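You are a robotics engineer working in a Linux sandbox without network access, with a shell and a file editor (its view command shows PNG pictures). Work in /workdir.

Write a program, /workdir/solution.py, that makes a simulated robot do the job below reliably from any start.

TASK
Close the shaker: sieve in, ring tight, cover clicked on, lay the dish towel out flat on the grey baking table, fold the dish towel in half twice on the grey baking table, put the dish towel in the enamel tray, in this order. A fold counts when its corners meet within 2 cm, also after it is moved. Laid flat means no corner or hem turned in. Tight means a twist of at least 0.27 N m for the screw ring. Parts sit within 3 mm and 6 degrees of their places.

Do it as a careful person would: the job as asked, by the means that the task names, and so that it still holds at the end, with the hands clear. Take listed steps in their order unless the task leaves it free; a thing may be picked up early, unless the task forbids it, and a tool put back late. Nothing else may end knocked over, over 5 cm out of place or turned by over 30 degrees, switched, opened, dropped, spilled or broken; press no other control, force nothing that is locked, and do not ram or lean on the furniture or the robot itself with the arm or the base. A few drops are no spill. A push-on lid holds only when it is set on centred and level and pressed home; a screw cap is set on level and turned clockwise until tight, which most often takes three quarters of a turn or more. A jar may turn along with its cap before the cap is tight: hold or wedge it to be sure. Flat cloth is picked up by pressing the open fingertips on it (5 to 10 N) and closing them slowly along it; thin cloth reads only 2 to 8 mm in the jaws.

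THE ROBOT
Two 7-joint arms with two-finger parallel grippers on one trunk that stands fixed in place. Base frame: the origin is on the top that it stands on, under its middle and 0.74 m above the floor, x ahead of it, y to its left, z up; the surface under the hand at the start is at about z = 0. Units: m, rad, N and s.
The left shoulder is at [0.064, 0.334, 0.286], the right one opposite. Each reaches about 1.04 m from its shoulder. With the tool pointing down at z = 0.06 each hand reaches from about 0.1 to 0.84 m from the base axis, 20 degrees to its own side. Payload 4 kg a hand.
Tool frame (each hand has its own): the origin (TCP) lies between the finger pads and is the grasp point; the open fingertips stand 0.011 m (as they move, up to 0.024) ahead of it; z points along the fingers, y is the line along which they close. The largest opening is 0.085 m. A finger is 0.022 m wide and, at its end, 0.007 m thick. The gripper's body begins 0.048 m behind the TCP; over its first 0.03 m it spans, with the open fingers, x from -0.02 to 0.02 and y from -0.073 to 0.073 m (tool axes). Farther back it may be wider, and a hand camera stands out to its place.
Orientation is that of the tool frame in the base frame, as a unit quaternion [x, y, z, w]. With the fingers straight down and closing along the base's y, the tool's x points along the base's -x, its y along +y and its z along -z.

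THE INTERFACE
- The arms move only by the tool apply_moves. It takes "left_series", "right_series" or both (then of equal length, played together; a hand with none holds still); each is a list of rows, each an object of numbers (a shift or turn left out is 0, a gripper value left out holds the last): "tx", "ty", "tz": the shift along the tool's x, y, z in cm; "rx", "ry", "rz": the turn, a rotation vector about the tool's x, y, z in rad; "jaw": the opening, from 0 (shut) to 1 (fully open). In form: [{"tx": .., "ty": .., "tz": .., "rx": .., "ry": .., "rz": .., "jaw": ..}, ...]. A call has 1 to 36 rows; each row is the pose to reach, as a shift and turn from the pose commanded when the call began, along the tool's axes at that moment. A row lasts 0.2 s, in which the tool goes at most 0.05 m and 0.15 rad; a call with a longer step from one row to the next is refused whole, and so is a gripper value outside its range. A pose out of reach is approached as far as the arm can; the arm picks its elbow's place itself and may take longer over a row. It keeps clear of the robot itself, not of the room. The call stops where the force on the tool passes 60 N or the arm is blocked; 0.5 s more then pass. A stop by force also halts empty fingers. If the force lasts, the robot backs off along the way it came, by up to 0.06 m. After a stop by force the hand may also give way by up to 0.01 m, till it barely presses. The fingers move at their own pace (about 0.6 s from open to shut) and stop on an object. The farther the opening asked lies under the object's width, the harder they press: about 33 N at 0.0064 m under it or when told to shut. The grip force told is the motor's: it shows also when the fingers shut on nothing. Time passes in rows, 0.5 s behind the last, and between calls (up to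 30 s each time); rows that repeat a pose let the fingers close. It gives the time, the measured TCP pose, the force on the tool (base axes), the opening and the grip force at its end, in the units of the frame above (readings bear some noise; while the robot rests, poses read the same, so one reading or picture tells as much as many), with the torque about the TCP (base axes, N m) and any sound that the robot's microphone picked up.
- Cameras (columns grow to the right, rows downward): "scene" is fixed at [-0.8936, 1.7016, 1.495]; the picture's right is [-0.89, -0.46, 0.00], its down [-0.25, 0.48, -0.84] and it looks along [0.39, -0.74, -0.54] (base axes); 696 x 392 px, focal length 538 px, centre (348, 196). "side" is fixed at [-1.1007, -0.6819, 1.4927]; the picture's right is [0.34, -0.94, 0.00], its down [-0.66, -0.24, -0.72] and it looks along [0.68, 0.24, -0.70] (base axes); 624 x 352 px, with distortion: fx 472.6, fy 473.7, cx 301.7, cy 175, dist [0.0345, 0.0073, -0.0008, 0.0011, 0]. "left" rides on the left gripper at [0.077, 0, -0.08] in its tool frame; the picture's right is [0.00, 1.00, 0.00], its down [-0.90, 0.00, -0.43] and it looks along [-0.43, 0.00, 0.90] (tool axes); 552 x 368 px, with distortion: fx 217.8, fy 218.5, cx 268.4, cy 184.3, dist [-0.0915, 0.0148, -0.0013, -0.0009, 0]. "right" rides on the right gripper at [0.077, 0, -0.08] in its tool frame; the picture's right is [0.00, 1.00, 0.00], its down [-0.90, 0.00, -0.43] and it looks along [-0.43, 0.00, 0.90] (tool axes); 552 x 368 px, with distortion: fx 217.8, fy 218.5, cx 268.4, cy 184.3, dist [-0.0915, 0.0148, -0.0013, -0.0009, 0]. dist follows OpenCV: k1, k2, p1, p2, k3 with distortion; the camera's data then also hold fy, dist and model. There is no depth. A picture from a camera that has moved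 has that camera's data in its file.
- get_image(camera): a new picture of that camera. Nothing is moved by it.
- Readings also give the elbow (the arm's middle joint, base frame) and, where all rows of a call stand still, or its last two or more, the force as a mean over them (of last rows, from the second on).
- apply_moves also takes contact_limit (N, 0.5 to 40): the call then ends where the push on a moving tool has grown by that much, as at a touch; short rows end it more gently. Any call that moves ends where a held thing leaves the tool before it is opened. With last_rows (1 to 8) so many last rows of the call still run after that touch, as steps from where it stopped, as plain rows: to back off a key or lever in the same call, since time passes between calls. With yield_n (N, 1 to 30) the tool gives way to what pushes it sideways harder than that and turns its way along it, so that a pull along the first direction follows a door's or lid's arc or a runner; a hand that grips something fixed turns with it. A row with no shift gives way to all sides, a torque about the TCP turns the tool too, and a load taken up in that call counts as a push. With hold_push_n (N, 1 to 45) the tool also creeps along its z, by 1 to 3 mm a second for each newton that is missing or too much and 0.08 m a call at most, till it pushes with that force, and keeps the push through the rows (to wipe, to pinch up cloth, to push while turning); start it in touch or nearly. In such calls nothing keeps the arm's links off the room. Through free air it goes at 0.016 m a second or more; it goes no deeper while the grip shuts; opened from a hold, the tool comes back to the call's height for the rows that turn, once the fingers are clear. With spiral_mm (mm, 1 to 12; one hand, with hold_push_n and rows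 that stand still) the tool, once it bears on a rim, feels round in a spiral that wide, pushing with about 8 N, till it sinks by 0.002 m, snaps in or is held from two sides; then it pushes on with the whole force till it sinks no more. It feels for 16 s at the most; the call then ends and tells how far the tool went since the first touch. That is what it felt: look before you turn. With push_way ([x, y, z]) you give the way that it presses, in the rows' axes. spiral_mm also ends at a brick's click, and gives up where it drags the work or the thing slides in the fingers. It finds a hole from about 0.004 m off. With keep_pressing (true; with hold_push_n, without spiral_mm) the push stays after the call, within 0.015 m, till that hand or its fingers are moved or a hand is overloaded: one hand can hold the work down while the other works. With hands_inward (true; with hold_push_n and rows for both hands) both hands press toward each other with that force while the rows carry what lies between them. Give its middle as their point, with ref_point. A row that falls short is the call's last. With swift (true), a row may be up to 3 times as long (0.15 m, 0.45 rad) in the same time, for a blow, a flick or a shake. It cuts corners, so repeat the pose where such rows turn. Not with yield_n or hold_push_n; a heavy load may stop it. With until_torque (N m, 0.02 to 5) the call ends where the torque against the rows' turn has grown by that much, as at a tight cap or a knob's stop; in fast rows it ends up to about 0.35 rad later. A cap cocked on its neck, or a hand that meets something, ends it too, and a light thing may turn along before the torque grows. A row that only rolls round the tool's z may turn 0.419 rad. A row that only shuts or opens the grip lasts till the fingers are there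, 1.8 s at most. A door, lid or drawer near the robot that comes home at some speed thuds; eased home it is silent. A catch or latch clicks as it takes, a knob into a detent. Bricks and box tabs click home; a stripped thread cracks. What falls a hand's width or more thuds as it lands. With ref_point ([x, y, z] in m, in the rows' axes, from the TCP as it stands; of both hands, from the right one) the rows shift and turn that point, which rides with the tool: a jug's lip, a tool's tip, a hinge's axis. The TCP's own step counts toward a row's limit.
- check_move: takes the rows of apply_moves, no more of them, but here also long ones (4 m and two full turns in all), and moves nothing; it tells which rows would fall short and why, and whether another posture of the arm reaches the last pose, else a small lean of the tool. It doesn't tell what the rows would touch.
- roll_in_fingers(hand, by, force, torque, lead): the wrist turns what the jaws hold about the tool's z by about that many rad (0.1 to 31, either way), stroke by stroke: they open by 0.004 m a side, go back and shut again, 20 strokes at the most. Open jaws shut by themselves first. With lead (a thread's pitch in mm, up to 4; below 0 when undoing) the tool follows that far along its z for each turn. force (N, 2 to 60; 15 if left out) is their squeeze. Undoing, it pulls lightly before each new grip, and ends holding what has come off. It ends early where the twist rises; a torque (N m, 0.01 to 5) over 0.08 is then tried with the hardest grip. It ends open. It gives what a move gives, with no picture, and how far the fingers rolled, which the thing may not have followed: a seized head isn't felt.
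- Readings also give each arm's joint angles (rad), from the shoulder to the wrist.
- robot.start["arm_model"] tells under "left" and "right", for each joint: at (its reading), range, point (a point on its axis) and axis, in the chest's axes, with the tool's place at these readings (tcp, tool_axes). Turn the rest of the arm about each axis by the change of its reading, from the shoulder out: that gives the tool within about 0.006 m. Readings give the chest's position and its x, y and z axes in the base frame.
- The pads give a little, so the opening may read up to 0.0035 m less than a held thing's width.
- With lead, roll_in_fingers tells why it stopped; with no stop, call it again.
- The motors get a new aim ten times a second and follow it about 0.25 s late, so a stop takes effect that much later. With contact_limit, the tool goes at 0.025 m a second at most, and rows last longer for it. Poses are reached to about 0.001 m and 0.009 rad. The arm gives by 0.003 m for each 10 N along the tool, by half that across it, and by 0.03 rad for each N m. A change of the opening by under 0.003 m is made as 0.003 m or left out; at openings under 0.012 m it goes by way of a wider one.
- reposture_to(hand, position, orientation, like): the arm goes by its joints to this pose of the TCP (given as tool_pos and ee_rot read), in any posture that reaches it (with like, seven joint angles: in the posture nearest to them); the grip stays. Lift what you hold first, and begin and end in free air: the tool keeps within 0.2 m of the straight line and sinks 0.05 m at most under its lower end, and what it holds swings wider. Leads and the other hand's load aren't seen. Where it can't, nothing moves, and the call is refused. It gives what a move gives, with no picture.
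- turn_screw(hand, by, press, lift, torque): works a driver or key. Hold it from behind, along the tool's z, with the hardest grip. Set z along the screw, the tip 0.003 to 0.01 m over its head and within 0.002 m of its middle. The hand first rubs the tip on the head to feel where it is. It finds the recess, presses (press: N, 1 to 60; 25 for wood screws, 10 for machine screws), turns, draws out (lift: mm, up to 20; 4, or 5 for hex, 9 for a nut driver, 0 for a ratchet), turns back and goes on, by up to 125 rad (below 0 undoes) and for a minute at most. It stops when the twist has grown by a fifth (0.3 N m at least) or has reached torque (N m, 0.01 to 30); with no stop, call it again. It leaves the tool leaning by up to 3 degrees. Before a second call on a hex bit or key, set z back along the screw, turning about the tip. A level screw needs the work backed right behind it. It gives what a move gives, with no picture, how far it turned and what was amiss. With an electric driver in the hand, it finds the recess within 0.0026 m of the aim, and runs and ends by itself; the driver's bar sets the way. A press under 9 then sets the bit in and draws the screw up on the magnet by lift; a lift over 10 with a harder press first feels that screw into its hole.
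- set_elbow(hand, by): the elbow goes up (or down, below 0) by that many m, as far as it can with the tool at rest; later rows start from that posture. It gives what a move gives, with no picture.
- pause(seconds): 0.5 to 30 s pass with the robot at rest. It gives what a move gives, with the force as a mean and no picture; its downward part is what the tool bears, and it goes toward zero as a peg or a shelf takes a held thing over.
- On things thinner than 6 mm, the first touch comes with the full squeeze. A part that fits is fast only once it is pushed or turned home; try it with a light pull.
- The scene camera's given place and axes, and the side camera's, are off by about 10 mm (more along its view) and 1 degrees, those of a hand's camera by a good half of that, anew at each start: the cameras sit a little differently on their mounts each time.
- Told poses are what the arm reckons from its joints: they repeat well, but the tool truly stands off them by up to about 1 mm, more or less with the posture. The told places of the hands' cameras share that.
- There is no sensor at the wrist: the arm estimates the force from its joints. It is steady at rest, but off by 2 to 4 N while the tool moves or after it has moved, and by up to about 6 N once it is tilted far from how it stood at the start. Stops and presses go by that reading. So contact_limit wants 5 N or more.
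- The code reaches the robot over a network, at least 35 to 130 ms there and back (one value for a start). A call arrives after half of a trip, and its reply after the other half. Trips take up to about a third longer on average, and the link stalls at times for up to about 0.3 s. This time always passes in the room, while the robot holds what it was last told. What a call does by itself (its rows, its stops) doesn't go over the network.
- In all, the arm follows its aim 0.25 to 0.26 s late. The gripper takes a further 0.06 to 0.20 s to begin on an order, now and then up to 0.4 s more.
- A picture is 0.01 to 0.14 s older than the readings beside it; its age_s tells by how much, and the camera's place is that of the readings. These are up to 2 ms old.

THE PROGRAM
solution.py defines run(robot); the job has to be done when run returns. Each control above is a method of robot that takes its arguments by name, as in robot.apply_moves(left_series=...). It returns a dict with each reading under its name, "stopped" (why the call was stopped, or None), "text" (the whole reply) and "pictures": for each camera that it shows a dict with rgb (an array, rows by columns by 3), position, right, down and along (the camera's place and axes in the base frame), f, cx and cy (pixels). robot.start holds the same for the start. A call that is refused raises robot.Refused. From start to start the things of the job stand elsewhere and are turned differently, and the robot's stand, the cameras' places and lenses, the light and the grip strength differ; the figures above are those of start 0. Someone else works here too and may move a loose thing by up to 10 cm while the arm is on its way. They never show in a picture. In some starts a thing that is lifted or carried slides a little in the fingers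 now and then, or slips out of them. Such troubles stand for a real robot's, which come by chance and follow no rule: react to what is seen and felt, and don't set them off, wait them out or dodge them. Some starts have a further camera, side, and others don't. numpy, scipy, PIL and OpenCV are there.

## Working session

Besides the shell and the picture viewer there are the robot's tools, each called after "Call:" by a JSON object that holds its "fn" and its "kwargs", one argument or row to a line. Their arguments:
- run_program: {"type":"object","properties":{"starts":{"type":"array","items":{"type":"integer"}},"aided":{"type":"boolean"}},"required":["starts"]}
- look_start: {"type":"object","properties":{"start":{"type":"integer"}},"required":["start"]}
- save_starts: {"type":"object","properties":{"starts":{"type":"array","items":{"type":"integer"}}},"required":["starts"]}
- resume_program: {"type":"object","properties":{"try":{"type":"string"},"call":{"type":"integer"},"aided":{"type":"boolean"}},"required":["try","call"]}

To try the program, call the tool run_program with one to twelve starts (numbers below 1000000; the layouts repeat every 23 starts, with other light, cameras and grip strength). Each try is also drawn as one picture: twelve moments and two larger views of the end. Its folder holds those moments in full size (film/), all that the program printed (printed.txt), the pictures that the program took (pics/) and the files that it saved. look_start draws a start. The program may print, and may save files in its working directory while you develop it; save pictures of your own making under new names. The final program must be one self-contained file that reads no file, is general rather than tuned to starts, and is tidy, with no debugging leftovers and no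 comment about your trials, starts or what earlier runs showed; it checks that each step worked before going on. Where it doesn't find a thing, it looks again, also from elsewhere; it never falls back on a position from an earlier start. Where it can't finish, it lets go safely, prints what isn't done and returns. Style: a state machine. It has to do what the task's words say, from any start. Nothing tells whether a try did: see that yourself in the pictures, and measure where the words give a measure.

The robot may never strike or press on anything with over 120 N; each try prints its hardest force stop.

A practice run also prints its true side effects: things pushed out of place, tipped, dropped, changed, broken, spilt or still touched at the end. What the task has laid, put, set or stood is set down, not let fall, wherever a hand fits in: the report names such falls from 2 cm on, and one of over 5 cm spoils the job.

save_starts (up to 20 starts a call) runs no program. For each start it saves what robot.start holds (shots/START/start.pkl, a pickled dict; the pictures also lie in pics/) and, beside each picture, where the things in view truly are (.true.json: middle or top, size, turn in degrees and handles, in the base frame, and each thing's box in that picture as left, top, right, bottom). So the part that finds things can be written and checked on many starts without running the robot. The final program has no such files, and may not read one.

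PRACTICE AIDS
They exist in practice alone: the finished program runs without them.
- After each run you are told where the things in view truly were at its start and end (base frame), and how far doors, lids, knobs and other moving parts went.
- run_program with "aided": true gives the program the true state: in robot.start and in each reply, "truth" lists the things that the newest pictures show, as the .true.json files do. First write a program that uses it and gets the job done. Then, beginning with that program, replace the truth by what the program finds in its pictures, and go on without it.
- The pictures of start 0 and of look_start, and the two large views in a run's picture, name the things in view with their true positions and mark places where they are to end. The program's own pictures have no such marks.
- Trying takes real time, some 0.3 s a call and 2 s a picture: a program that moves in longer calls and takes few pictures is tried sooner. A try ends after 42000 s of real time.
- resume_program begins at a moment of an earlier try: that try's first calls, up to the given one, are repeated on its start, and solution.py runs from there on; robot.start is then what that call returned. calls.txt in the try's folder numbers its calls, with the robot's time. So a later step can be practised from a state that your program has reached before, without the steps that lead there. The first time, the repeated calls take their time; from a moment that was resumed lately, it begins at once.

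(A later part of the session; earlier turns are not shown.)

```bash
cd /workdir; ls; ls src dev; wc -l src/* dev/*.py; cat src/a_base.py
```

```text
dev
pics
runs
shots
solution.py
src
start0
v
dev:
build.py
e_sight_air.py
f_towel_air.py
fold_head.py
fold_tail.py
geo.py
hooks.py
last.sh
lib0.py
lib1.py
lib2.py
mont.py
off.py
state_3.pkl
state_6.pkl
sum.sh
t.py
t1.py
t_const.py
t_parts.py
t_parts2.py
t_plan.py
t_tips.py
top.py

src:
a_base.py
b_view.py
c_parts.py
d_shaker.py
e_sight.py
f_towel.py
   277 src/a_base.py
   160 src/b_view.py
   193 src/c_parts.py
   419 src/d_shaker.py
   139 src/e_sight.py
   175 src/f_towel.py
    13 dev/build.py
   163 dev/e_sight_air.py
   187 dev/f_towel_air.py
    19 dev/fold_head.py
    12 dev/fold_tail.py
    19 dev/geo.py
    49 dev/hooks.py
    60 dev/lib0.py
   127 dev/lib1.py
   156 dev/lib2.py
    17 dev/mont.py
     9 dev/off.py
    39 dev/t.py
    12 dev/t1.py
    25 dev/t_const.py
    11 dev/t_parts.py
    17 dev/t_parts2.py
    23 dev/t_plan.py
    20 dev/t_tips.py
    21 dev/top.py
  2362 total
"""Close a shaker, then lay out, fold and put away a dish towel, with two arms and their hand cameras."""
import collections
import itertools
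import math
import os, pickle, time  # DEV

import cv2
import numpy as np
from scipy.ndimage import gaussian_filter1d, minimum_filter1d
from scipy.optimize import least_squares
from scipy.spatial.transform import Rotation as Rot

PI = math.pi
X, Y, Z = np.eye(3)
HANDS = ('left', 'right')
SIDE = {'left': 1, 'right': -1}
OTHER = {'left': 'right', 'right': 'left'}
SHOULDER = {h: np.array([0.06, 0.33 * SIDE[h], 0.286]) for h in HANDS}
OPEN = 0.085                    # widest opening of the jaws
LOOK_DOWN = 0.44                # pitch of a hand whose camera looks straight down
WALL_X, WALL_Y = 0.73, -0.925
CUPBOARD_X, CUPBOARD_Z = 0.405, 0.745
_log = []  # DEV
def say(*a):  # DEV
    if not _log: _log.append(open('log.txt', 'a', buffering=1))  # DEV
    print(*[np.round(x, 4).tolist() if isinstance(x, (np.ndarray, float)) else x for x in a], file=_log[0])  # DEV


class Failed(Exception):
    """A step did not work out; the state machine decides what follows."""


class Parted(Failed):
    """A move ended because something that the fingers touched has left them."""


# ---------------------------------------------------------------- geometry

def vec(*values):
    return np.array(values, float)


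def norm(v):
    return np.linalg.norm(v, axis=-1)


def unit(v):
    return np.asarray(v, float) / np.maximum(norm(v), 1e-12)[..., None]


def turned(rotvec):
    return Rot.from_rotvec(rotvec).as_matrix()


def at_height(p, z):
    return vec(p[0], p[1], z)


def heading(v):
    return math.atan2(v[1], v[0])


def wrapped(angle, period=2 * PI):
    return (angle + period / 2) % period - period / 2


def down(yaw, pitch=0.0):
    """Fingers down. At yaw pi the camera is on the +x side; pitch leans the fingers toward the camera."""
    return turned(Z * yaw) @ np.diag([-1.0, 1.0, -1.0]) @ turned(Y * pitch)


def inward(hand, pitch, swing=0.0):
    """Fingers leaning toward the other arm with the camera beneath; swing points them toward +x."""
    return down(PI + SIDE[hand] * (PI / 2 + swing), -pitch)


def tip_ahead(width):
    """How far the fingertips stand ahead of the TCP at an opening."""
    return 0.011 + 0.013 * (1 - (width / OPEN) ** 2)


def to(position=None, axes=None, width=None):
    """One hand's part of a key pose; what is left out stays as it is."""
    return None if position is None else np.array(position, float), axes, width


def hand_spheres(position, axes, width):
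    """Centres and radii of spheres that stand for the fingers, the gripper, its camera and the wrist."""
    tip, half = tip_ahead(width), width / 2
    finger = [(half + 0.0035, tip - 0.003, 0.003), (half + 0.005, tip - 0.016, 0.005),
              (half + 0.009, tip - 0.034, 0.008), (0.6 * half + 0.036, -0.06, 0.013)]
    balls = [(x * max(0.004, 0.011 - r), y * s, z, r) for y, z, r in finger for x in (-1, 1) for s in (-1, 1)]
    balls += [(0, 0, -0.075, 0.03), (0, 0, -0.11, 0.042), (0, 0, -0.2, 0.05), (0, 0, -0.31, 0.055),
              (0.077, 0, -0.085, 0.025), (0.06, 0, -0.17, 0.04)]
    balls = np.array(balls)
    return position + balls[:, :3] @ axes.T, balls[:, 3]


def room_clearance(position, axes):
    """Distance of a hand's body from the table, the walls and the cupboard."""
    centres, radii = hand_spheres(position, axes, 0.04)
    x, y, z = centres[-10:].T
    cupboard = np.hypot(np.maximum(CUPBOARD_X - x, 0), np.maximum(CUPBOARD_Z - z, 0))
    return (np.min([cupboard, WALL_X - x, y - WALL_Y, z], axis=0) - radii[-10:]).min()


# ---------------------------------------------------------------- motion

class Chain:
    """Kinematics of one arm, used to choose plain elbow-up postures."""

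    def __init__(self, start, hand):
        model, chest = start['arm_model'][hand], np.array(start['chest position'])
        self.at, self.range = np.array(model['at']), np.array(model['range'])
        self.points, self.axes = np.array(model['point']) + chest, unit(model['axis'])
        self.tcp = np.array(model['tcp']) + chest
        self.tool = Rot.from_matrix(np.array(model['tool_axes']).T).as_matrix()

    def forward(self, joints):
        axes, shift = np.eye(3), np.zeros(3)
        for point, step in zip(self.points, turned(self.axes * (joints - self.at)[:, None])):
            shift, axes = shift + axes @ (point - step @ point), axes @ step
        return axes @ self.tcp + shift, axes @ self.tool

    def posture(self, position, axes):
        def misfit(joints):
            p, r = self.forward(joints)
            return np.r_[(p - position) * 10, Rot.from_matrix(r.T @ axes).as_rotvec() * 3,
                         joints * [0, 0.002, 0.02, 0, 0.004, 0, 0.002]]

        low, high = self.range[:, 0] + 0.05, self.range[:, 1] - 0.05
        low[5] = 0.05
        base = heading(position - self.points[0]) * self.axes[0][2]
        seeds = [np.clip([base, 0.5, 0, 1.6, 0, 1.0, roll], low + 0.01, high - 0.01) for roll in (0, 2, -2)]
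        return min((least_squares(misfit, q, bounds=(low, high)) for q in seeds), key=lambda fit: fit.cost).x


class Arms:
    """Moves both hands through key poses given in the base frame, and keeps the newest readings."""

    def __init__(self, robot):
        self.robot, self.reading = robot, robot.start
        self.calls, self.truth = 0, robot.start.get('truth')  # DEV
        if 'arm_model' not in robot.start: robot.start['arm_model'] = pickle.load(open('/workdir/shots/0/start.pkl', 'rb'))['arm_model']; robot.start.setdefault('chest position', [0, 0, 0.2858])  # DEV
        self.chain = {h: Chain(robot.start, h) for h in HANDS}

    def place(self, hand):
        return np.array(self.reading[hand + '_tool_pos'])

    def axes(self, hand):
        return Rot.from_quat(self.reading[hand + '_ee_rot']).as_matrix()

    def width(self, hand):
        return self.reading[hand + '_gripper_width']

    def force(self, hand):
        return np.array(self.reading[hand + '_force'])

    def call(self, control, **arguments):
        t0 = time.time(); self.calls += 1  # DEV
        try:
            reply = getattr(self.robot, control)(**arguments)
        except self.robot.Refused as refusal:
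            say(self.calls, control, 'REFUSED', refusal)  # DEV
            raise Failed(f'{control} was refused: {refusal}') from None
        if 'left_tool_pos' in reply:
            self.reading = reply
            say(self.calls, control[:5], 't=%.1f(%d)' % (reply['time'], time.time() - t0), *['%s %s F%s w%.4f g%d' % (h[0], np.round(self.place(h), 4).tolist(), reply[h + '_force'], self.width(h), reply[h + '_gripper_force']) for h in HANDS if h + '_series' in arguments or arguments.get('hand') == h])  # DEV
            [say('    |', l[:200]) for l in reply['text'].split('\n') if not l.startswith(('time:', 'left_', 'right_', 'chest', 'left joints', 'right joints', 'stops so'))]  # DEV
        if control == 'check_move' and 'short' in reply['text']: say(self.calls, 'check', reply['text'][:150])  # DEV
        if reply.get('truth'): self.truth = reply['truth']  # DEV
        return reply

    def series(self, hand, poses):
        """Rows for apply_moves that lead through these poses."""
        origin, frame = self.place(hand), self.axes(hand)
        rows = []
        for position, axes, width in poses:
            change = np.r_[frame.T @ (position - origin) * 100, Rot.from_matrix(frame.T @ axes).as_rotvec()]
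            rows.append(dict(zip(('tx', 'ty', 'tz', 'rx', 'ry', 'rz'), change.tolist())))
            if width is not None:
                rows[-1]['jaw'] = float(np.clip(width / OPEN, 0, 1))
        return rows

    def path(self, keys, step, soft):
        """One pose per row and hand. Corners are rounded over `soft` rows, else the ends are eased."""
        hands = [h for h in HANDS if any(h in key for key in keys)]
        now = {h: (self.place(h), self.axes(h)) for h in hands}
        poses = {h: [] for h in hands}
        for index, key in enumerate(keys):
            legs, count = {}, key.get('rows', 1)
            for h in hands:
                (p, r), (q, s, width) = now[h], key.get(h, to())
                now[h] = q, s = p if q is None else q, r if s is None else s
                legs[h] = p, r, q - p, Rot.from_matrix(r.T @ s).as_rotvec(), width
                count = max(count, math.ceil(max(norm(q - p) / step, norm(legs[h][3]) / 0.135)))
            shares = [1.0] * count
            if not soft and count >= 3 and index == len(keys) - 1:
                shares[-1:] = [0.7, 0.3]
            if not soft and count >= 3 and index == 0:
                shares[:1] = [0.3, 0.7]
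            for u in np.cumsum(shares) / sum(shares):
                for h, (p, r, shift, turn, width) in legs.items():
                    poses[h].append((p + shift * u, r @ turned(turn * u), width))
        for h in hands if soft else ():
            padded = [(self.place(h), self.axes(h), None)] * (soft - 1) + poses[h] + poses[h][-1:] * (soft - 1)
            windows = [padded[i:i + soft] for i in range(len(padded) - soft + 1)]
            poses[h] = [(np.mean([p for p, _, _ in w], axis=0),
                         Rot.from_matrix([r for _, r, _ in w]).mean().as_matrix(), w[0][2]) for w in windows]
        return poses

    def go(self, *keys, step=0.046, soft=0, **options):
        """Move through key poses, each a dict of hand: to(...), with 'rows' for its least duration."""
        poses = self.path(keys, step, soft)
        for h, rows in poses.items():
            least = min(0.008, room_clearance(self.place(h), self.axes(h)) - 0.002)
            if min(room_clearance(p, r) for p, r, _ in rows) < least:
                raise Failed(f'the {h} hand would come too near the furniture')
        count = len(next(iter(poses.values())))
        size = math.ceil(count / math.ceil(count / 36))
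        for first in range(0, count, size):
            rows = {h + '_series': self.series(h, poses[h][first:first + size]) for h in poses}
            reply = self.call('apply_moves', **rows, **options)
            if 'out of reach' in reply['text']:
                raise Failed('a pose was out of reach')
            if reply['stopped'] and 'as was asked' not in reply['text']:
                raise (Parted if 'left the tool' in reply['text'] else Failed)(reply['stopped'])
            if reply['stopped']:
                break
        return reply

    def move(self, hand, *keys, **options):
        return self.go(*[{hand: key} for key in keys], **options)

    def grip(self, hand, width, rows=2):
        return self.go({hand: to(width=width), 'rows': rows})

    def leave(self, key, **options):
        """Move to one key pose with fingers that are not meant to keep what they touch."""
        for _ in range(3):
            try:
                return self.go(key, **options)
            except Parted:
                pass
        return self.go(key, **options)

    def settle(self, hand, position, axes):
        """Take out what is left of the arm's following error."""
        if norm((self.place(hand) - position)[:2]) > 0.0005:
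            self.go({hand: to(position, axes), 'rows': 2})

    def feel(self, hand, shift, limit=6):
        """Move slowly until the hand or its load touches something; tells whether it did."""
        return bool(self.move(hand, to(self.place(hand) + shift), step=0.004, contact_limit=limit)['stopped'])

    def reaches(self, hand, *keys):
        poses = self.path([{hand: key} for key in keys], 1.0, 0)[hand]
        if min(room_clearance(p, r) for p, r, _ in poses) < 0.008:
            return False
        poses = poses[::-1][::math.ceil(len(poses) / 12)][::-1] if len(poses) > 36 else poses
        return 'fall short' not in self.call('check_move', **{hand + '_series': self.series(hand, poses)})['text']

    def reposture(self, hand, position, axes):
        position = np.array(position, float)
        self.call('reposture_to', hand=hand, position=position.tolist(),
                  orientation=Rot.from_matrix(axes).as_quat().tolist(),
                  like=self.chain[hand].posture(position, axes).tolist())

    def travel(self, hand, position, axes, width=None):
        """Go through free air: straight if the arm can, else by its joints."""
        if self.reaches(hand, to(position, axes, width)):
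            self.move(hand, to(position, axes, width))
        else:
            self.reposture(hand, position, axes)
            if width is not None:
                self.grip(hand, width)
```

```bash
cd /workdir; cat dev/hooks.py; echo ------; cat dev/fold_head.py; echo ------; cat dev/fold_tail.py; echo -----; cat /tmp/r.py
```

```text
def keep(arms, camera, picture, cam=None, tag=''):
    name='p%03d%s'%(arms.calls,camera[0])
    d=dict(picture); d['last']={k:v for k,v in arms.reading.items() if k not in('pictures','arm_model')}; d['truth']=arms.truth; d['cam']=camera
    if cam: d['mount']=cam.mount.copy(); d['grey']=cam.grey
    pickle.dump(d,open(name+'.pkl','wb'))
    cv2.imwrite(name+tag+'.png',picture['rgb'][:,:,::-1])
    if not tag: say(arms.calls,'pic',name)
def thing(arms,name):
    if not isinstance(name,str): name={'can':'shaker can','sieve':'sieve top','ring':'screw ring','cover':'dust cover'}[name.name]
    t=next((t for t in arms.truth or [] if t['name']==name),None)
    return t and {k:v for k,v in t.items() if k in('centre','tilt','own_corners','lies_open','yaw')}
    
def corners(arms):
    return np.array(thing(arms,'dish towel')['own_corners'])
def gaps(arms,tag):
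    t=thing(arms,'dish towel')
    if not t: return say('GAPS',tag,'unseen')
    c=np.array(t['own_corners']); D=lambda i,j:int(1000*norm(c[i]-c[j]))
    say('GAPS',tag,' '.join('(%d %d %d)'%tuple(np.round(p*1000)) for p in c),'01:%d 32:%d 03:%d 12:%d 02:%d 13:%d'%(D(0,1),D(3,2),D(0,3),D(1,2),D(0,2),D(1,3)),t.get('lies_open'))
def snap(eyes,tag,hands=HANDS):
    for h in hands:
        p=eyes.arms.call('get_image',camera=h)['pictures'][h]; keep(eyes.arms,h,p,eyes.cameras.get(h),tag)
    gaps(eyes.arms,tag)
def lowest(arms):
    t=thing(arms,'dish towel')
    if not t: return 'unseen'
    c=np.array(t['own_corners']); return 'true', int(c[:,2].argmin()), c[c[:,2].argmin()].tolist()
def draw(arms,o):
    p=o.plan; im=cv2.applyColorMap(np.clip((p.dye+0.2)*200,0,255).astype(np.uint8),cv2.COLORMAP_TURBO)
    for q,tr in zip(((o.points-p.origin)*1000).astype(int),o.true): im[q[0],q[1]]=255*tr
    t=thing(arms,'dish towel')
    for i,c in enumerate(t['own_corners'] if t else []):
        q=((np.array(c)-p.origin)*1000).astype(int); cv2.circle(im,(int(q[1]),int(q[0])),2,(255,0,255),-1)
    for tip in o.tips():
        q=((tip.place-p.origin)*1000).astype(int); r=(q+tip.out*30).astype(int); cv2.line(im,(int(q[1]),int(q[0])),(int(r[1]),int(r[0])),(255,255,255) if tip.angle<1.9 else (0,0,0),2)
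    cv2.imwrite('p%03dmap.png'%arms.calls,im[::-1,::-1]); gaps(arms,'survey')
def start_no(): return int(os.getcwd().split('start')[-1])
def setup(robot,cached=True):
    arms=Arms(robot); eyes=Eyes(arms); towel=Towel(arms,eyes); f='/workdir/dev/state_%d.pkl'%start_no()
    if not os.path.exists(f):
        sh=Shaker(arms,eyes); sh.prepare()
        pickle.dump(({h:(c.mount,c.grey) for h,c in eyes.cameras.items()},sh.can,[RING.solid(*sh.loose[RING])] if RING in sh.loose else []),open(f,'wb'))
    cams,can,towel.red_things=pickle.load(open(f,'rb'))
    towel.board=Board(vec(0.135,0.16,0,0.1,0.125))
    for h in HANDS: eyes.cameras[h].mount,eyes.cameras[h].grey=cams[h]
    return arms,eyes,towel
def peek(eyes,hand='left'):
    eyes.arms.call('get_image',camera=hand); return corners(eyes.arms)
def mm(v): return np.round(np.array(v)*1000).astype(int).tolist()
------
def pinch(arms,eyes,spots,w,push,clearance,before=(),tag=''):
    goals={h:touching(p,ax,w,clearance) for h,(p,ax) in spots.items()}
    arms.go(*before,{h:to(goals[h]+Z*0.05,spots[h][1],w) for h in spots},{h:to(goals[h]) for h in spots})
    snap(eyes,'before'+tag,list(spots))
    rows=[{}]*2+[{'jaw':float(x/OPEN)} for x in np.arange(w-0.01,0.012,-0.01)]+[{'jaw':0}]
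    arms.call('apply_moves',**{h+'_series':rows for h in spots},hold_push_n=push)
    snap(eyes,'after'+tag,list(spots))
def fold(arms,eyes,length,start,turn,way,tag):
    held={h:(arms.place(h)+arms.axes(h)[:,2]*tip_ahead(0),arms.axes(h)) for h in HANDS}; mid=at_height(sum(p for p,_ in held.values())/2,0); R=turned(Z*turn)
    def both(p,z,R=R,width=0):
        return {h:to(at_height(p+R@(q-mid),z)-(R@ax)[:,2]*tip_ahead(0),R@ax,width) for h,(q,ax) in held.items()}
    arms.go(both(mid,length*0.8,np.eye(3)),both(start,length+0.012),soft=3); snap(eyes,'apex'+tag)
    c=corners(arms)
    if norm(c[0]-c[1])>0.06: raise Failed('fell')
    T=length+0.07
    arms.go(*[both(start+way*s,z) for s,z in ((0.075,length-0.033),(0.145,length-0.083),(T-0.038,0.04),(T,0.012))],soft=3); snap(eyes,'end'+tag,['right'])
    arms.go({**{h:to(width=0.035) for h in HANDS},'rows':2})
    arms.leave(both(start+way*(T+0.015),0.07,width=None))
    return start+way*T
------
def carry(arms,eyes):
    p=at_height(arms.place('right'),0)-X*0.015; ax=arms.axes('right')
    arms.leave({'left':to((0.44,0.1,0.2),inward('left',0),OPEN),'right':to((0.44,-0.2,0.16),inward('right',0),OPEN)}); snap(eyes,'top2')
    pinch(arms,eyes,{'right':(p-X*0.01,ax)},0.046,8,0.012,(),'3')
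    centre=vec(0.156,-0.574,0); yaw=math.radians(-13); R=turned(Z*yaw); E=centre-R@vec(0.106,0.078,0); d=R@unit(vec(0.23,0.162,0)); T=turned(Z*(yaw-PI/2))
    arms.move('right',to(at_height(arms.place('right'),0.06)+vec(0.01,-0.02,0),None,0),to(at_height(E+d*0.44,0.07),turned(Z*(yaw-PI/2)*0.5)@ax),to(at_height(E+d*0.25,0.078),turned(Z*(yaw-PI/2)*0.85)@ax),to(at_height(E+d*0.03,0.07),T@ax),to(at_height(E,0.04)),soft=3); snap(eyes,'tray',['right'])
    arms.grip('right',0.035); arms.leave({'right':to(at_height(E,0.1))}); arms.leave({'right':to(at_height(centre,0.22),None,OPEN)}); snap(eyes,'top3',['right'])
def start(robot):
    arms=Arms(robot); eyes=Eyes(arms)
    c=peek(eyes); c[:,2]=0
    u=unit(c[1]-c[2]); v=np.cross(Z,u); mid=(c[1]+c[2])/2; hem=mid+v*min(0,(c[0]-c[1])@v); crease=vec(0.4455,-0.251,0); a=heading(u)
    return arms,eyes,u,v,hem,crease,a
-----
def run(robot):
    arms,eyes,u,v,hem,crease,a=start(robot)
    spots={'left':(hem-v*0.012+u*0.002,down(a+1.5*PI)),'right':(crease+v*0.018,down(a+0.5*PI))}
    try:
        pinch(arms,eyes,spots,0.047,10,0.006,(),'2')
        fold(arms,eyes,SHORT/2,vec(0.29,-0.12,0),-a,X,'2')
        carry(arms,eyes)
    except Failed as e: say('FAILED',e)
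```

```bash
cd /workdir; cat src/e_sight.py src/f_towel.py
```

```text
# ---------------------------------------------------------------- seeing the towel and the tray

LONG, SHORT = 0.495, 0.336      # the towel's sides
Tip = collections.namedtuple('Tip', 'place out angle')


def disc(radius):
    return cv2.getStructuringElement(cv2.MORPH_ELLIPSE, (2 * radius + 1,) * 2)


def dye(view):
    """How much of the towel's red each pixel shows; wood and enamel, which are yellow too, show none."""
    return view.redness - np.maximum(view.yellowness, 0) * 0.8


class Plan:
    """Views joined into a map of a level plane, with a pixel to the millimetre (rows along x, columns along y)."""

    def __init__(self, views, centre, reach, solids=(), height=0.002):
        self.origin = vec(centre[0] - reach[0], centre[1] - reach[1], height)
        cells = np.moveaxis(np.mgrid[:int(2000 * reach[0]), :int(2000 * reach[1])], 0, -1)
        points = self.world(cells)
        self.dye, self.level, self.yellow, best = (np.zeros(cells.shape[:2], np.float32) for _ in range(4))
        for view in views:
            coarse = view.project(self.world(np.moveaxis(np.mgrid[1.5:len(cells):4, 1.5:cells.shape[1]:4], 0, -1)))
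            pixels = cv2.resize(coarse.astype(np.float32), None, fx=4, fy=4)[:len(cells), :cells.shape[1]]
            pixels = np.pad(pixels, [(0, n - m) for n, m in zip(cells.shape, pixels.shape)], 'edge')
            sharpness = (sample(view.clear(solids, 4), pixels) > 0.99) * (view.place[2] - height) / norm(points - view.place) ** 3
            better = sharpness > best
            for target, image in ((self.dye, dye(view)), (self.level, view.level), (self.yellow, view.yellowness)):
                target[better] = sample(image, pixels)[better]
            best = np.maximum(best, sharpness)
        self.seen = best > 0

    def world(self, cells):
        return self.origin + np.concatenate([cells * 0.001, np.zeros(np.shape(cells)[:-1] + (1,))], axis=-1)

    def at(self, image, points):
        return sample(image.astype(np.float32), (points - self.origin)[..., 1::-1] * 1000)

    def grain(self, points, way):
        """How well the checks round these points run along and across a direction, from -1 to 1."""
        smooth = cv2.GaussianBlur(self.dye, (0, 0), 1.5)
        slope = (cv2.Sobel(smooth, -1, 0, 1) + 1j * cv2.Sobel(smooth, -1, 1, 0)) * np.exp(-1j * heading(way))
        power = np.abs(slope) ** 2 * cv2.erode(self.seen.astype(np.uint8), disc(5))
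        fit, misfit = (self.at(cv2.blur(power * wave(4 * np.angle(slope)), (36, 36)), points) for wave in (np.cos, np.sin))
        return fit / (np.hypot(fit, misfit) + 1e-3)

    def towel(self):
        """The cells that the towel covers: its checks, with the pale stripes between them closed."""
        dyed = self.dye > np.maximum(0.1, 0.45 * cv2.dilate(self.dye, disc(3)))
        dyed = cv2.morphologyEx(dyed.astype(np.uint8), cv2.MORPH_OPEN, np.ones((3, 3)))
        dyed &= cv2.dilate((self.dye > 0.45).astype(np.uint8), disc(16))
        patches = blobs(cv2.morphologyEx(dyed, cv2.MORPH_CLOSE, disc(9)), 6000)
        if not patches:
            raise Failed('the towel is not in view')
        return patches[0]


class Outline:
    """The edge of the towel on a plan, as points in order round it."""

    def __init__(self, plan):
        self.plan, self.mask = plan, plan.towel()
        cells = max(cv2.findContours(self.mask.astype(np.uint8), cv2.RETR_EXTERNAL, cv2.CHAIN_APPROX_NONE)[0], key=len)
        self.area, cells = cv2.contourArea(cells) * 1e-6, cells[:, 0, ::-1]
        self.points = plan.world(cells) * [1, 1, 0]
        self.true = cv2.erode(plan.seen.astype(np.uint8), disc(4), borderValue=0)[tuple(cells.T)] > 0
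        self.centre = plan.world(np.argwhere(self.mask).mean(axis=0)) * [1, 1, 0]

    def line(self, start, end):
        """The straight piece of edge near a stretch: a point on it, and its direction."""
        along = unit(end - start)
        offsets = self.points[self.true] - start
        near = (0 < offsets @ along) & (offsets @ along < norm(end - start)) & (np.abs(offsets @ np.cross(Z, along)) < 0.02)
        if near.sum() < 25:
            raise Failed("the towel's edge is not in view")
        dx, dy, x, y = cv2.fitLine((offsets[near, :2] * 1000).astype(np.float32), cv2.DIST_L1, 0, 0.01, 0.01).ravel()
        return start + vec(x, y, 0) / 1000, vec(dx, dy, 0) * np.sign(vec(dx, dy, 0) @ along)

    def corner(self, tip, first, second, span=0.11):
        """Where the edges that leave a tip in about these directions meet, and their true directions."""
        for _ in range(2):
            (p, first), (q, second) = (self.line(tip + way * 0.022, tip + way * span) for way in (first, second))
            if abs(first @ second) > 0.9:
                raise Failed('the towel has no corner there')
            tip = p + first * np.linalg.solve(np.c_[first[:2], -second[:2]], (q - p)[:2])[0]
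        return tip, first, second

    def tips(self):
        """Where the outline comes to a point: the place, the way it points and its angle."""
        ring, found = gaussian_filter1d(self.points, 3, axis=0, mode='wrap'), []
        back, ahead = (unit(np.roll(ring, shift, axis=0) - ring) for shift in (26, -26))
        angles, out = np.arccos(np.clip((back * ahead).sum(axis=1), -1, 1)), -unit(back + ahead)
        convex = self.plan.at(self.mask, ring - out * 0.01) > self.plan.at(self.mask, ring + out * 0.01)
        angles[~convex | ~minimum_filter1d(self.true, 21, mode='wrap')] = PI
        for i in np.flatnonzero((angles == minimum_filter1d(angles, 51, mode='wrap')) & (angles < 2.5)):
            found.append(Tip(self.points[i], out[i], angles[i]))
        return found

    def long_hem(self, usable=bool):
        """The two tips that are likeliest to be the ends of an uncovered long hem; None if there are none."""
        found = []
        for first, second in itertools.combinations(filter(usable, self.tips()), 2):
            way, length = second.place - first.place, norm(second.place - first.place)
            if LONG - 0.075 < length < LONG + 0.025:
                line, inside = first.place + np.linspace(0.08, 0.92, 16)[:, None] * way, unit(np.cross(Z, way))
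                inside *= np.sign(inside @ (self.centre - first.place))
                straight = self.plan.grain(line + inside * 0.028, way).mean()
                bare = 1 - self.plan.at(self.mask, line - inside * 0.02).mean()
                blunt = sum(max(0, tip.angle - 1.75) for tip in (first, second))
                found.append((straight + 0.5 * bare - blunt - 6 * abs(length - LONG), first, second))
                say('hem', first.place, second.place, 'len %.3f straight %.2f bare %.2f blunt %.2f -> %.2f' % (length, straight, bare, blunt, found[-1][0]))  # DEV
        return max(found, key=lambda hem: hem[0])[1:] if found else None

    def corners(self):
        """The corners of a four-sided towel, anticlockwise, beginning with a long side that runs toward +y or +x."""
        centre, size, angle = cv2.minAreaRect((self.points[:, :2] * 1000).astype(np.float32))
        along = turned(Z * (math.radians(angle) + PI / 2 * (size[1] > size[0])))[:, 0]
        along *= np.sign(along @ (0.5, 1, 0))
        across = np.cross(Z, along)
        return np.array([self.corner((vec(*centre, 0) + along * a * max(size) / 2 + across * b * min(size) / 2) / 1000,
                                     -along * a, -across * b)[0] for a, b in ((-1, -1), (1, -1), (1, 1), (-1, 1))])

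    def bluntness(self, corners):
        return np.array([norm(self.points - corner).min() for corner in corners])


def red_patch(view, solids=()):
    """Where the towel lies as one view shows it, as points of the table; None if it does not show."""
    red = cv2.morphologyEx(((dye(view) > 0.45) * view.clear(solids)).astype(np.uint8), cv2.MORPH_OPEN, np.ones((2, 2)))
    for patch in blobs(cv2.morphologyEx(red, cv2.MORPH_CLOSE, disc(6)), 300)[:2]:
        points = view.on_plane(pixels_of(patch), 0.02) * [1, 1, 0]
        x, y, _ = np.median(points, axis=0)
        if -0.07 < x < WALL_X and WALL_Y < y < 0.47:
            return points
    return None


# ---------------------------------------------------------------- handling the towel

def touching(point, axes, width, clearance):
    """Where the TCP stands when the lowest corners of the pads are just over a point of the table."""
    return at_height(point, clearance) - axes[:, 2] * tip_ahead(width) + axes[:, 0] * np.clip(0.11 * axes[2, 0], -0.011, 0.011)


def leaned(axes, angle):
    """A hand's axes with the fingers leaning further toward +x."""
    return turned(-Y * angle) @ axes


def pinch_axes(hand, point, way=None):
    """A hand's axes for a pinch at a point of the table, closing along `way` if the arm reaches there upright."""
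    bearing, distance = heading(point - SHOULDER[hand]), norm((point - SHOULDER[hand])[:2])
    pitch = math.asin(np.clip((distance - np.clip(distance, 0.27, 0.7)) / 0.31, -0.6, 0.6))
    if pitch or way is None:
        return down(bearing + PI, pitch)
    easy = bearing + PI + SIDE[hand] * 1.19
    return down(easy + wrapped(heading(way) + PI / 2 - easy, PI))


class Towel:
    """Untangles, spreads and folds the towel on the free part of the table in front of both arms."""

    SURVEY = {h: to((0.49, 0.18 * SIDE[h], 0.28), inward(h, 0), OPEN) for h in HANDS}
    ASIDE = {h: to((0.47, 0.45 * SIDE[h], 0.25), inward(h, 0.6), OPEN) for h in HANDS}
    NEAR = 0.33                 # where the near hem is laid

    def __init__(self, arms, eyes):
        self.arms, self.eyes = arms, eyes
        self.red_things = []    # outlines of what must not be taken for the towel

    # -- seeing

    def take_posture(self):
        for hand in HANDS:
            self.arms.reposture(hand, *self.SURVEY[hand][:2])

    def outline(self, *hands):
        outline = Outline(Plan([self.eyes.look(h) for h in hands], (0.48, 0), (0.25, 0.38), self.red_things))
        draw(self.arms, outline)  # DEV
        return outline

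    def clear(self, tip):
        """Whether the fingers have room round a tip."""
        return self.board.beyond(tip.place)[0] > 0.03

    def survey(self):
        """Look down on the working area with both cameras."""
        self.arms.leave(self.SURVEY)
        return self.outline(*HANDS)

    def find(self):
        """Points of the towel, wherever it lies."""
        stations = [('right', (0.38, -0.2, 0.22), down(1.1 * PI)), *[(h, *self.SURVEY[h][:2]) for h in HANDS],
                    ('right', (0.42, -0.6, 0.28), down(0.8 * PI, 0.1)), ('left', (0.38, 0.3, 0.28), down(PI))]
        for hand, position, axes in stations:
            points = red_patch(self.eyes.look_from(hand, vec(*position), axes), self.red_things)
            if points is not None:
                return points
        raise Failed('the towel was not found')

    # -- gripping

    def check_hold(self, *hands):
        for hand in hands:
            if self.arms.width(hand) < 0.0006:
                raise Failed(f'the {hand} hand does not hold the towel')

    def shake(self, hands, stroke):
        places = {h: self.arms.place(h) for h in hands}
        self.arms.go(*[{h: to(places[h] + stroke * share) for h in hands} for share in (0.5, -0.5) * 3 + (0, 0)], step=0.149, swift=True)

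    def pinch(self, spots, width, push=7, clearance=0.003, before=()):
        """Pinch the cloth up from the table; spots gives a point and the hand's axes for each hand."""
        arms = self.arms
        goals = {h: touching(point, axes, width, clearance) for h, (point, axes) in spots.items()}
        arms.go(*before, {h: to(goals[h] + Z * 0.06, spots[h][1], width) for h in spots}, {h: to(goals[h]) for h in spots})
        rows = [{}] * 2 + [{'jaw': float(w / OPEN)} for w in np.arange(width - 0.01, 0.012, -0.01)] + [{'jaw': 0}]
        arms.call('apply_moves', **{h + '_series': rows for h in spots}, hold_push_n=push)
        self.check_hold(*spots)

    def pinch_tips(self, tips):
        spots = {h: tip.place - tip.out * 0.009 for h, tip in tips.items()}
        self.pinch({h: (spots[h], pinch_axes(h, spots[h], tip.out)) for h, tip in tips.items()}, 0.038)
        snap(self.eyes, 'shut', list(tips))  # DEV

    # -- untangling

    def take_edge(self):
        """Grip the towel anywhere at its edge; tells with which hand."""
        arms, points = self.arms, self.find()
        hand = 'left' if np.median(points[:, 1]) > 0.05 else 'right'
        rim = points[cv2.convexHull(points[:, :2].astype(np.float32), returnPoints=False).ravel()]
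        spot = rim[np.argmin(np.abs(norm((rim - SHOULDER[hand])[:, :2]) - 0.42) + np.maximum(0.3 - rim[:, 0], 0))]
        spot = spot + unit(points[norm(points - spot) < 0.06].mean(axis=0) - spot) * 0.016
        axes = pinch_axes(hand, spot)
        say('lift', hand, spot, thing(arms, 'dish towel'))  # DEV
        above = touching(spot, axes, 0.055, 0.03)
        arms.go({hand: to(above + Z * 0.1, axes, 0.055), OTHER[hand]: self.ASIDE[OTHER[hand]]}, {hand: to(above)})
        arms.feel(hand, -Z * 0.027, 8)
        arms.call('apply_moves', **{hand + '_series': [{}] + [{'jaw': j} for j in (0.45, 0.25, 0)]}, hold_push_n=7)
        self.check_hold(hand)
        return hand

    def drag(self, hand):
        """Let the towel hang from one hand and draw it out across the table; gives the tip that trails behind."""
        arms, other = self.arms, OTHER[hand]

        def pose(y, z, pitch):
            return {hand: to((0.47, SIDE[hand] * y, z), inward(hand, pitch))}

        arms.leave({other: self.ASIDE[other]})
        arms.go({hand: to(at_height(arms.place(hand), 0.15))}, pose(0.1, 0.5, 1.1), pose(-0.17, 0.6, 1.35), soft=3)
        snap(self.eyes, 'hang', [other])  # DEV
        self.shake([hand], Y * 0.14)
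        snap(self.eyes, 'shaken', [other])  # DEV
        arms.go(pose(-0.1, 0.48, 1.3), pose(0.16, 0.21, 0.9), {**pose(0.37, 0.04, 0.6), other: self.SURVEY[other]}, soft=3)
        self.check_hold(hand)
        tips = self.outline(other).tips()
        if not tips:
            raise Failed("the towel's tail is not in view")
        return max(tips, key=lambda tip: norm(tip.place - arms.place(hand)))

    def untangle(self):
        """Hand over hand until two corners are held that lie far apart, then lay the towel out by them."""
        arms, hand, length = self.arms, self.take_edge(), 0
        for _ in range(5):
            tail = self.drag(hand)
            last, length = length, norm((tail.place - arms.place(hand))[:2])
            say('tail', tail.place, tail.angle, 'length', length)  # DEV
            self.pinch_tips({OTHER[hand]: tail})
            if min(last, length) > 0.45:
                return self.lay_out()
            arms.go({hand: to(width=0.04), 'rows': 2})
            arms.leave({hand: to(arms.place(hand) + vec(0, 0.04 * SIDE[hand], 0.06))})
            hand = OTHER[hand]
        raise Failed('the towel stays tangled')

    # -- spreading

    def spread(self, ends):
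        """Lift the towel by the ends of a long hem and lay it out anew."""
        self.pinch_tips(dict(zip(HANDS, sorted(ends, key=lambda end: -end.place[1]))))
        self.lay_out()

    def lay_out(self):
        """Let the towel hang taut between the hands, lay it down toward the robot and brush the held corners flat."""
        arms, near = self.arms, self.NEAR
        half = norm((arms.place('left') - arms.place('right'))[:2]) / 2 - 0.01

        def both(x, z, lean, aside=0.0):
            axes = {h: leaned(inward(h, 0, -PI / 4), lean) for h in HANDS}
            return {h: to(vec(x, SIDE[h] * (half + aside), z) - axes[h][:, 2] * tip_ahead(0), axes[h]) for h in HANDS}

        arms.go({h: to(at_height(arms.place(h), 0.1)) for h in HANDS}, both(0.55, 0.28, 0.4), both(0.6, 0.37, 0.6), soft=3)
        self.check_hold(*HANDS)
        arms.go(both(0.6, 0.37, 0.6, 0.295 - half), step=0.003, contact_limit=6)
        half = (arms.place('left') - arms.place('right'))[1] / 2 - 0.004
        snap(self.eyes, 'taut', ['left'])  # DEV
        arms.go(both(0.56, 0.37, 0.6))
        self.shake(HANDS, Z * 0.12)
        snap(self.eyes, 'zshake', ['left'])  # DEV
        self.shake(HANDS, X * 0.14)
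        snap(self.eyes, 'xshake', ['left'])  # DEV
        arms.go(both(near + 0.365, 0.35, 0.6), both(near + 0.275, 0.28, 0.5), both(near + 0.185, 0.19, 0.35),
                both(near + 0.02, 0.025, -0.05, -0.002), both(near, 0.008, -0.05, -0.004), soft=3)
        self.check_hold(*HANDS)
        snap(self.eyes, 'laid')  # DEV
        arms.go({**{h: to(width=0.04) for h in HANDS}, 'rows': 2})
        snap(self.eyes, 'open')  # DEV
        arms.leave(both(near - 0.01, 0.07, 0, 0.01))
```

```bash
cd /workdir; cat runs/038_start0/solution.py | tail -45; ls runs/038_start0 runs/039_start0; cat runs/038_start0/calls.txt | tail -40
```

```text
        pickle.dump(({h:(c.mount,c.grey) for h,c in eyes.cameras.items()},sh.can,[RING.solid(*sh.loose[RING])] if RING in sh.loose else []),open(f,'wb'))
    cams,can,towel.red_things=pickle.load(open(f,'rb'))
    towel.board=Board(vec(0.135,0.16,0,0.1,0.125))
    for h in HANDS: eyes.cameras[h].mount,eyes.cameras[h].grey=cams[h]
    return arms,eyes,towel
def peek(eyes,hand='left'):
    eyes.arms.call('get_image',camera=hand); return corners(eyes.arms)
def mm(v): return np.round(np.array(v)*1000).astype(int).tolist()

def pinch(arms,eyes,spots,w,push,clearance,before=(),tag=''):
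    goals={h:touching(p,ax,w,clearance) for h,(p,ax) in spots.items()}
    arms.go(*before,{h:to(goals[h]+Z*0.05,spots[h][1],w) for h in spots},{h:to(goals[h]) for h in spots})
    snap(eyes,'before'+tag,list(spots))
    rows=[{}]*2+[{'jaw':float(x/OPEN)} for x in np.arange(w-0.01,0.012,-0.01)]+[{'jaw':0}]
    arms.call('apply_moves',**{h+'_series':rows for h in spots},hold_push_n=push)
    snap(eyes,'after'+tag,list(spots))
def fold(arms,eyes,length,start,turn,way,tag):
    held={h:(arms.place(h)+arms.axes(h)[:,2]*tip_ahead(0),arms.axes(h)) for h in HANDS}; mid=at_height(sum(p for p,_ in held.values())/2,0); R=turned(Z*turn)
    def both(p,z,R=R):
        return {h:to(at_height(p+R@(q-mid),z)-(R@ax)[:,2]*tip_ahead(0),R@ax) for h,(q,ax) in held.items()}
    arms.go(both(mid,length*0.8,np.eye(3)),both(start,length+0.012),soft=3); snap(eyes,'apex'+tag)
    T=length+0.07
    arms.go(*[both(start+way*s,z) for s,z in ((0.075,length-0.033),(0.145,length-0.083),(T-0.038,0.04),(T,0.012))],soft=3); snap(eyes,'end'+tag,['right'])
    arms.go({**{h:to(width=0.035) for h in HANDS},'rows':2})
    arms.leave(both(start+way*(T+0.015),0.07))
    return start+way*T
def run(robot):
    arms=Arms(robot); eyes=Eyes(arms); towel=Towel(arms,eyes)
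    c=peek(eyes); c[:,2]=0; c[3]=c[0]+c[2]-c[1]
    far,near=(c[0]+c[1])/2,(c[2]+c[3])/2; u=unit(far-near); v=np.cross(Z,u); a=heading(u); w=0.046; bias=0.003
    spots={'right':(far-u*0.026+v*bias,down(a+PI,0.2)),'left':(near+u*0.016+v*bias,down(a+PI,0))}
    pinch(arms,eyes,spots,w,10,0.003,[{'left':to((0.38,0.15,0.15),spots['left'][1],w),'right':to((0.56,-0.15,0.15),spots['right'][1],w)}],'1')
    end=fold(arms,eyes,LONG/2,vec(0.445,0.08,0),-a,-Y,'1')
    arms.leave({h:to((0.47,-0.12+0.13*SIDE[h],0.2),inward(h,0),OPEN) for h in HANDS}); snap(eyes,'top1')
    c=corners(arms); c[:,2]=0
    u=unit(c[1]-c[2]); v=np.cross(Z,u); mid=(c[1]+c[2])/2; hem=mid+v*min(0,(c[0]-c[1])@v); crease=mid-v*((mid-end)@v+0.008); a=heading(u); bias=-0.004
    spots={'left':(hem-v*0.016+u*bias,down(a+1.5*PI)),'right':(crease+v*0.018+u*bias,down(a+0.5*PI))}
    pinch(arms,eyes,spots,0.066,10,0.006,(),'2')
    fold(arms,eyes,SHORT/2,vec(0.29,-0.12,0),-a,X,'2')
    p=at_height(arms.place('right'),0)-X*0.015; ax=arms.axes('right')
    arms.leave({'left':to((0.44,0.1,0.2),inward('left',0),OPEN),'right':to((0.44,-0.2,0.16),inward('right',0),OPEN)}); snap(eyes,'top2')
    pinch(arms,eyes,{'right':(p-X*0.01,ax)},0.05,8,0.012,(),'3')
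    centre=vec(0.156,-0.574,0); yaw=math.radians(-13); R=turned(Z*yaw); E=centre-R@vec(0.106,0.078,0); d=R@unit(vec(0.23,0.162,0)); T=turned(Z*(yaw-PI/2))
    arms.move('right',to(at_height(arms.place('right'),0.06)+vec(0.01,-0.02,0)),to(at_height(E+d*0.44,0.07),turned(Z*(yaw-PI/2)*0.5)@ax),to(at_height(E+d*0.25,0.078),turned(Z*(yaw-PI/2)*0.85)@ax),to(at_height(E+d*0.03,0.07),T@ax),to(at_height(E,0.04)),soft=3); snap(eyes,'tray',['right'])
    arms.grip('right',0.035); arms.leave({'right':to(at_height(E,0.1))}); arms.leave({'right':to(at_height(centre,0.22),None,OPEN)}); snap(eyes,'top3',['right'])
runs/038_start0:
calls.txt
film
film.png
log.txt
p003r.pkl
p003rbefore1.png
p004l.pkl
p004lbefore1.png
p006r.pkl
p006rafter1.png
p007l.pkl
p007lafter1.png
p009l.pkl
p009lapex1.png
p010r.pkl
p010rapex1.png
p012r.pkl
p012rend1.png
p016l.pkl
p016ltop1.png
p017r.pkl
p017rtop1.png
p019l.pkl
p019lbefore2.png
p020r.pkl
p020rbefore2.png
p022l.pkl
p022lafter2.png
p023r.pkl
p023rafter2.png
p025l.pkl
p025lapex2.png
p026r.pkl
p026rapex2.png
p028r.pkl
p028rend2.png
p032l.pkl
p032ltop2.png
p033r.pkl
p033rtop2.png
p035r.pkl
p035rbefore3.png
p037r.pkl
p037rafter3.png
p039r.pkl
p039rtray.png
p043r.pkl
p043rtop3.png
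pics
printed.txt
solution.py

runs/039_start0:
calls.txt
film
film.png
log.txt
p003l.pkl
p003lbefore2.png
p004r.pkl
p004rbefore2.png
p006l.pkl
p006lafter2.png
p007r.pkl
p007rafter2.png
p009l.pkl
p009lapex2.png
p010r.pkl
p010rapex2.png
pics
printed.txt
solution.py
73 104.5 s get_image
74 107.5 s apply_moves
75 107.5 s get_image
76 107.6 s get_image
77 110.2 s apply_moves
78 110.2 s get_image
79 110.3 s get_image
80 113.3 s apply_moves
81 113.3 s get_image
82 114.7 s apply_moves
83 115.6 s apply_moves
84 119.0 s apply_moves
85 119.0 s get_image
86 119.1 s get_image
87 121.2 s apply_moves
88 121.3 s get_image
89 121.3 s get_image
90 125.8 s apply_moves
91 125.8 s get_image
92 125.9 s get_image
93 128.4 s apply_moves
94 128.5 s get_image
95 128.6 s get_image
96 131.1 s apply_moves
97 131.2 s get_image
98 132.3 s apply_moves
99 133.4 s apply_moves
100 135.4 s apply_moves
101 135.4 s get_image
102 135.5 s get_image
103 137.3 s apply_moves
104 137.3 s get_image
105 145.7 s apply_moves
106 145.7 s get_image
107 150.5 s apply_moves
108 150.5 s get_image
109 151.9 s apply_moves
110 152.9 s apply_moves
111 155.1 s apply_moves
112 155.1 s get_image
```

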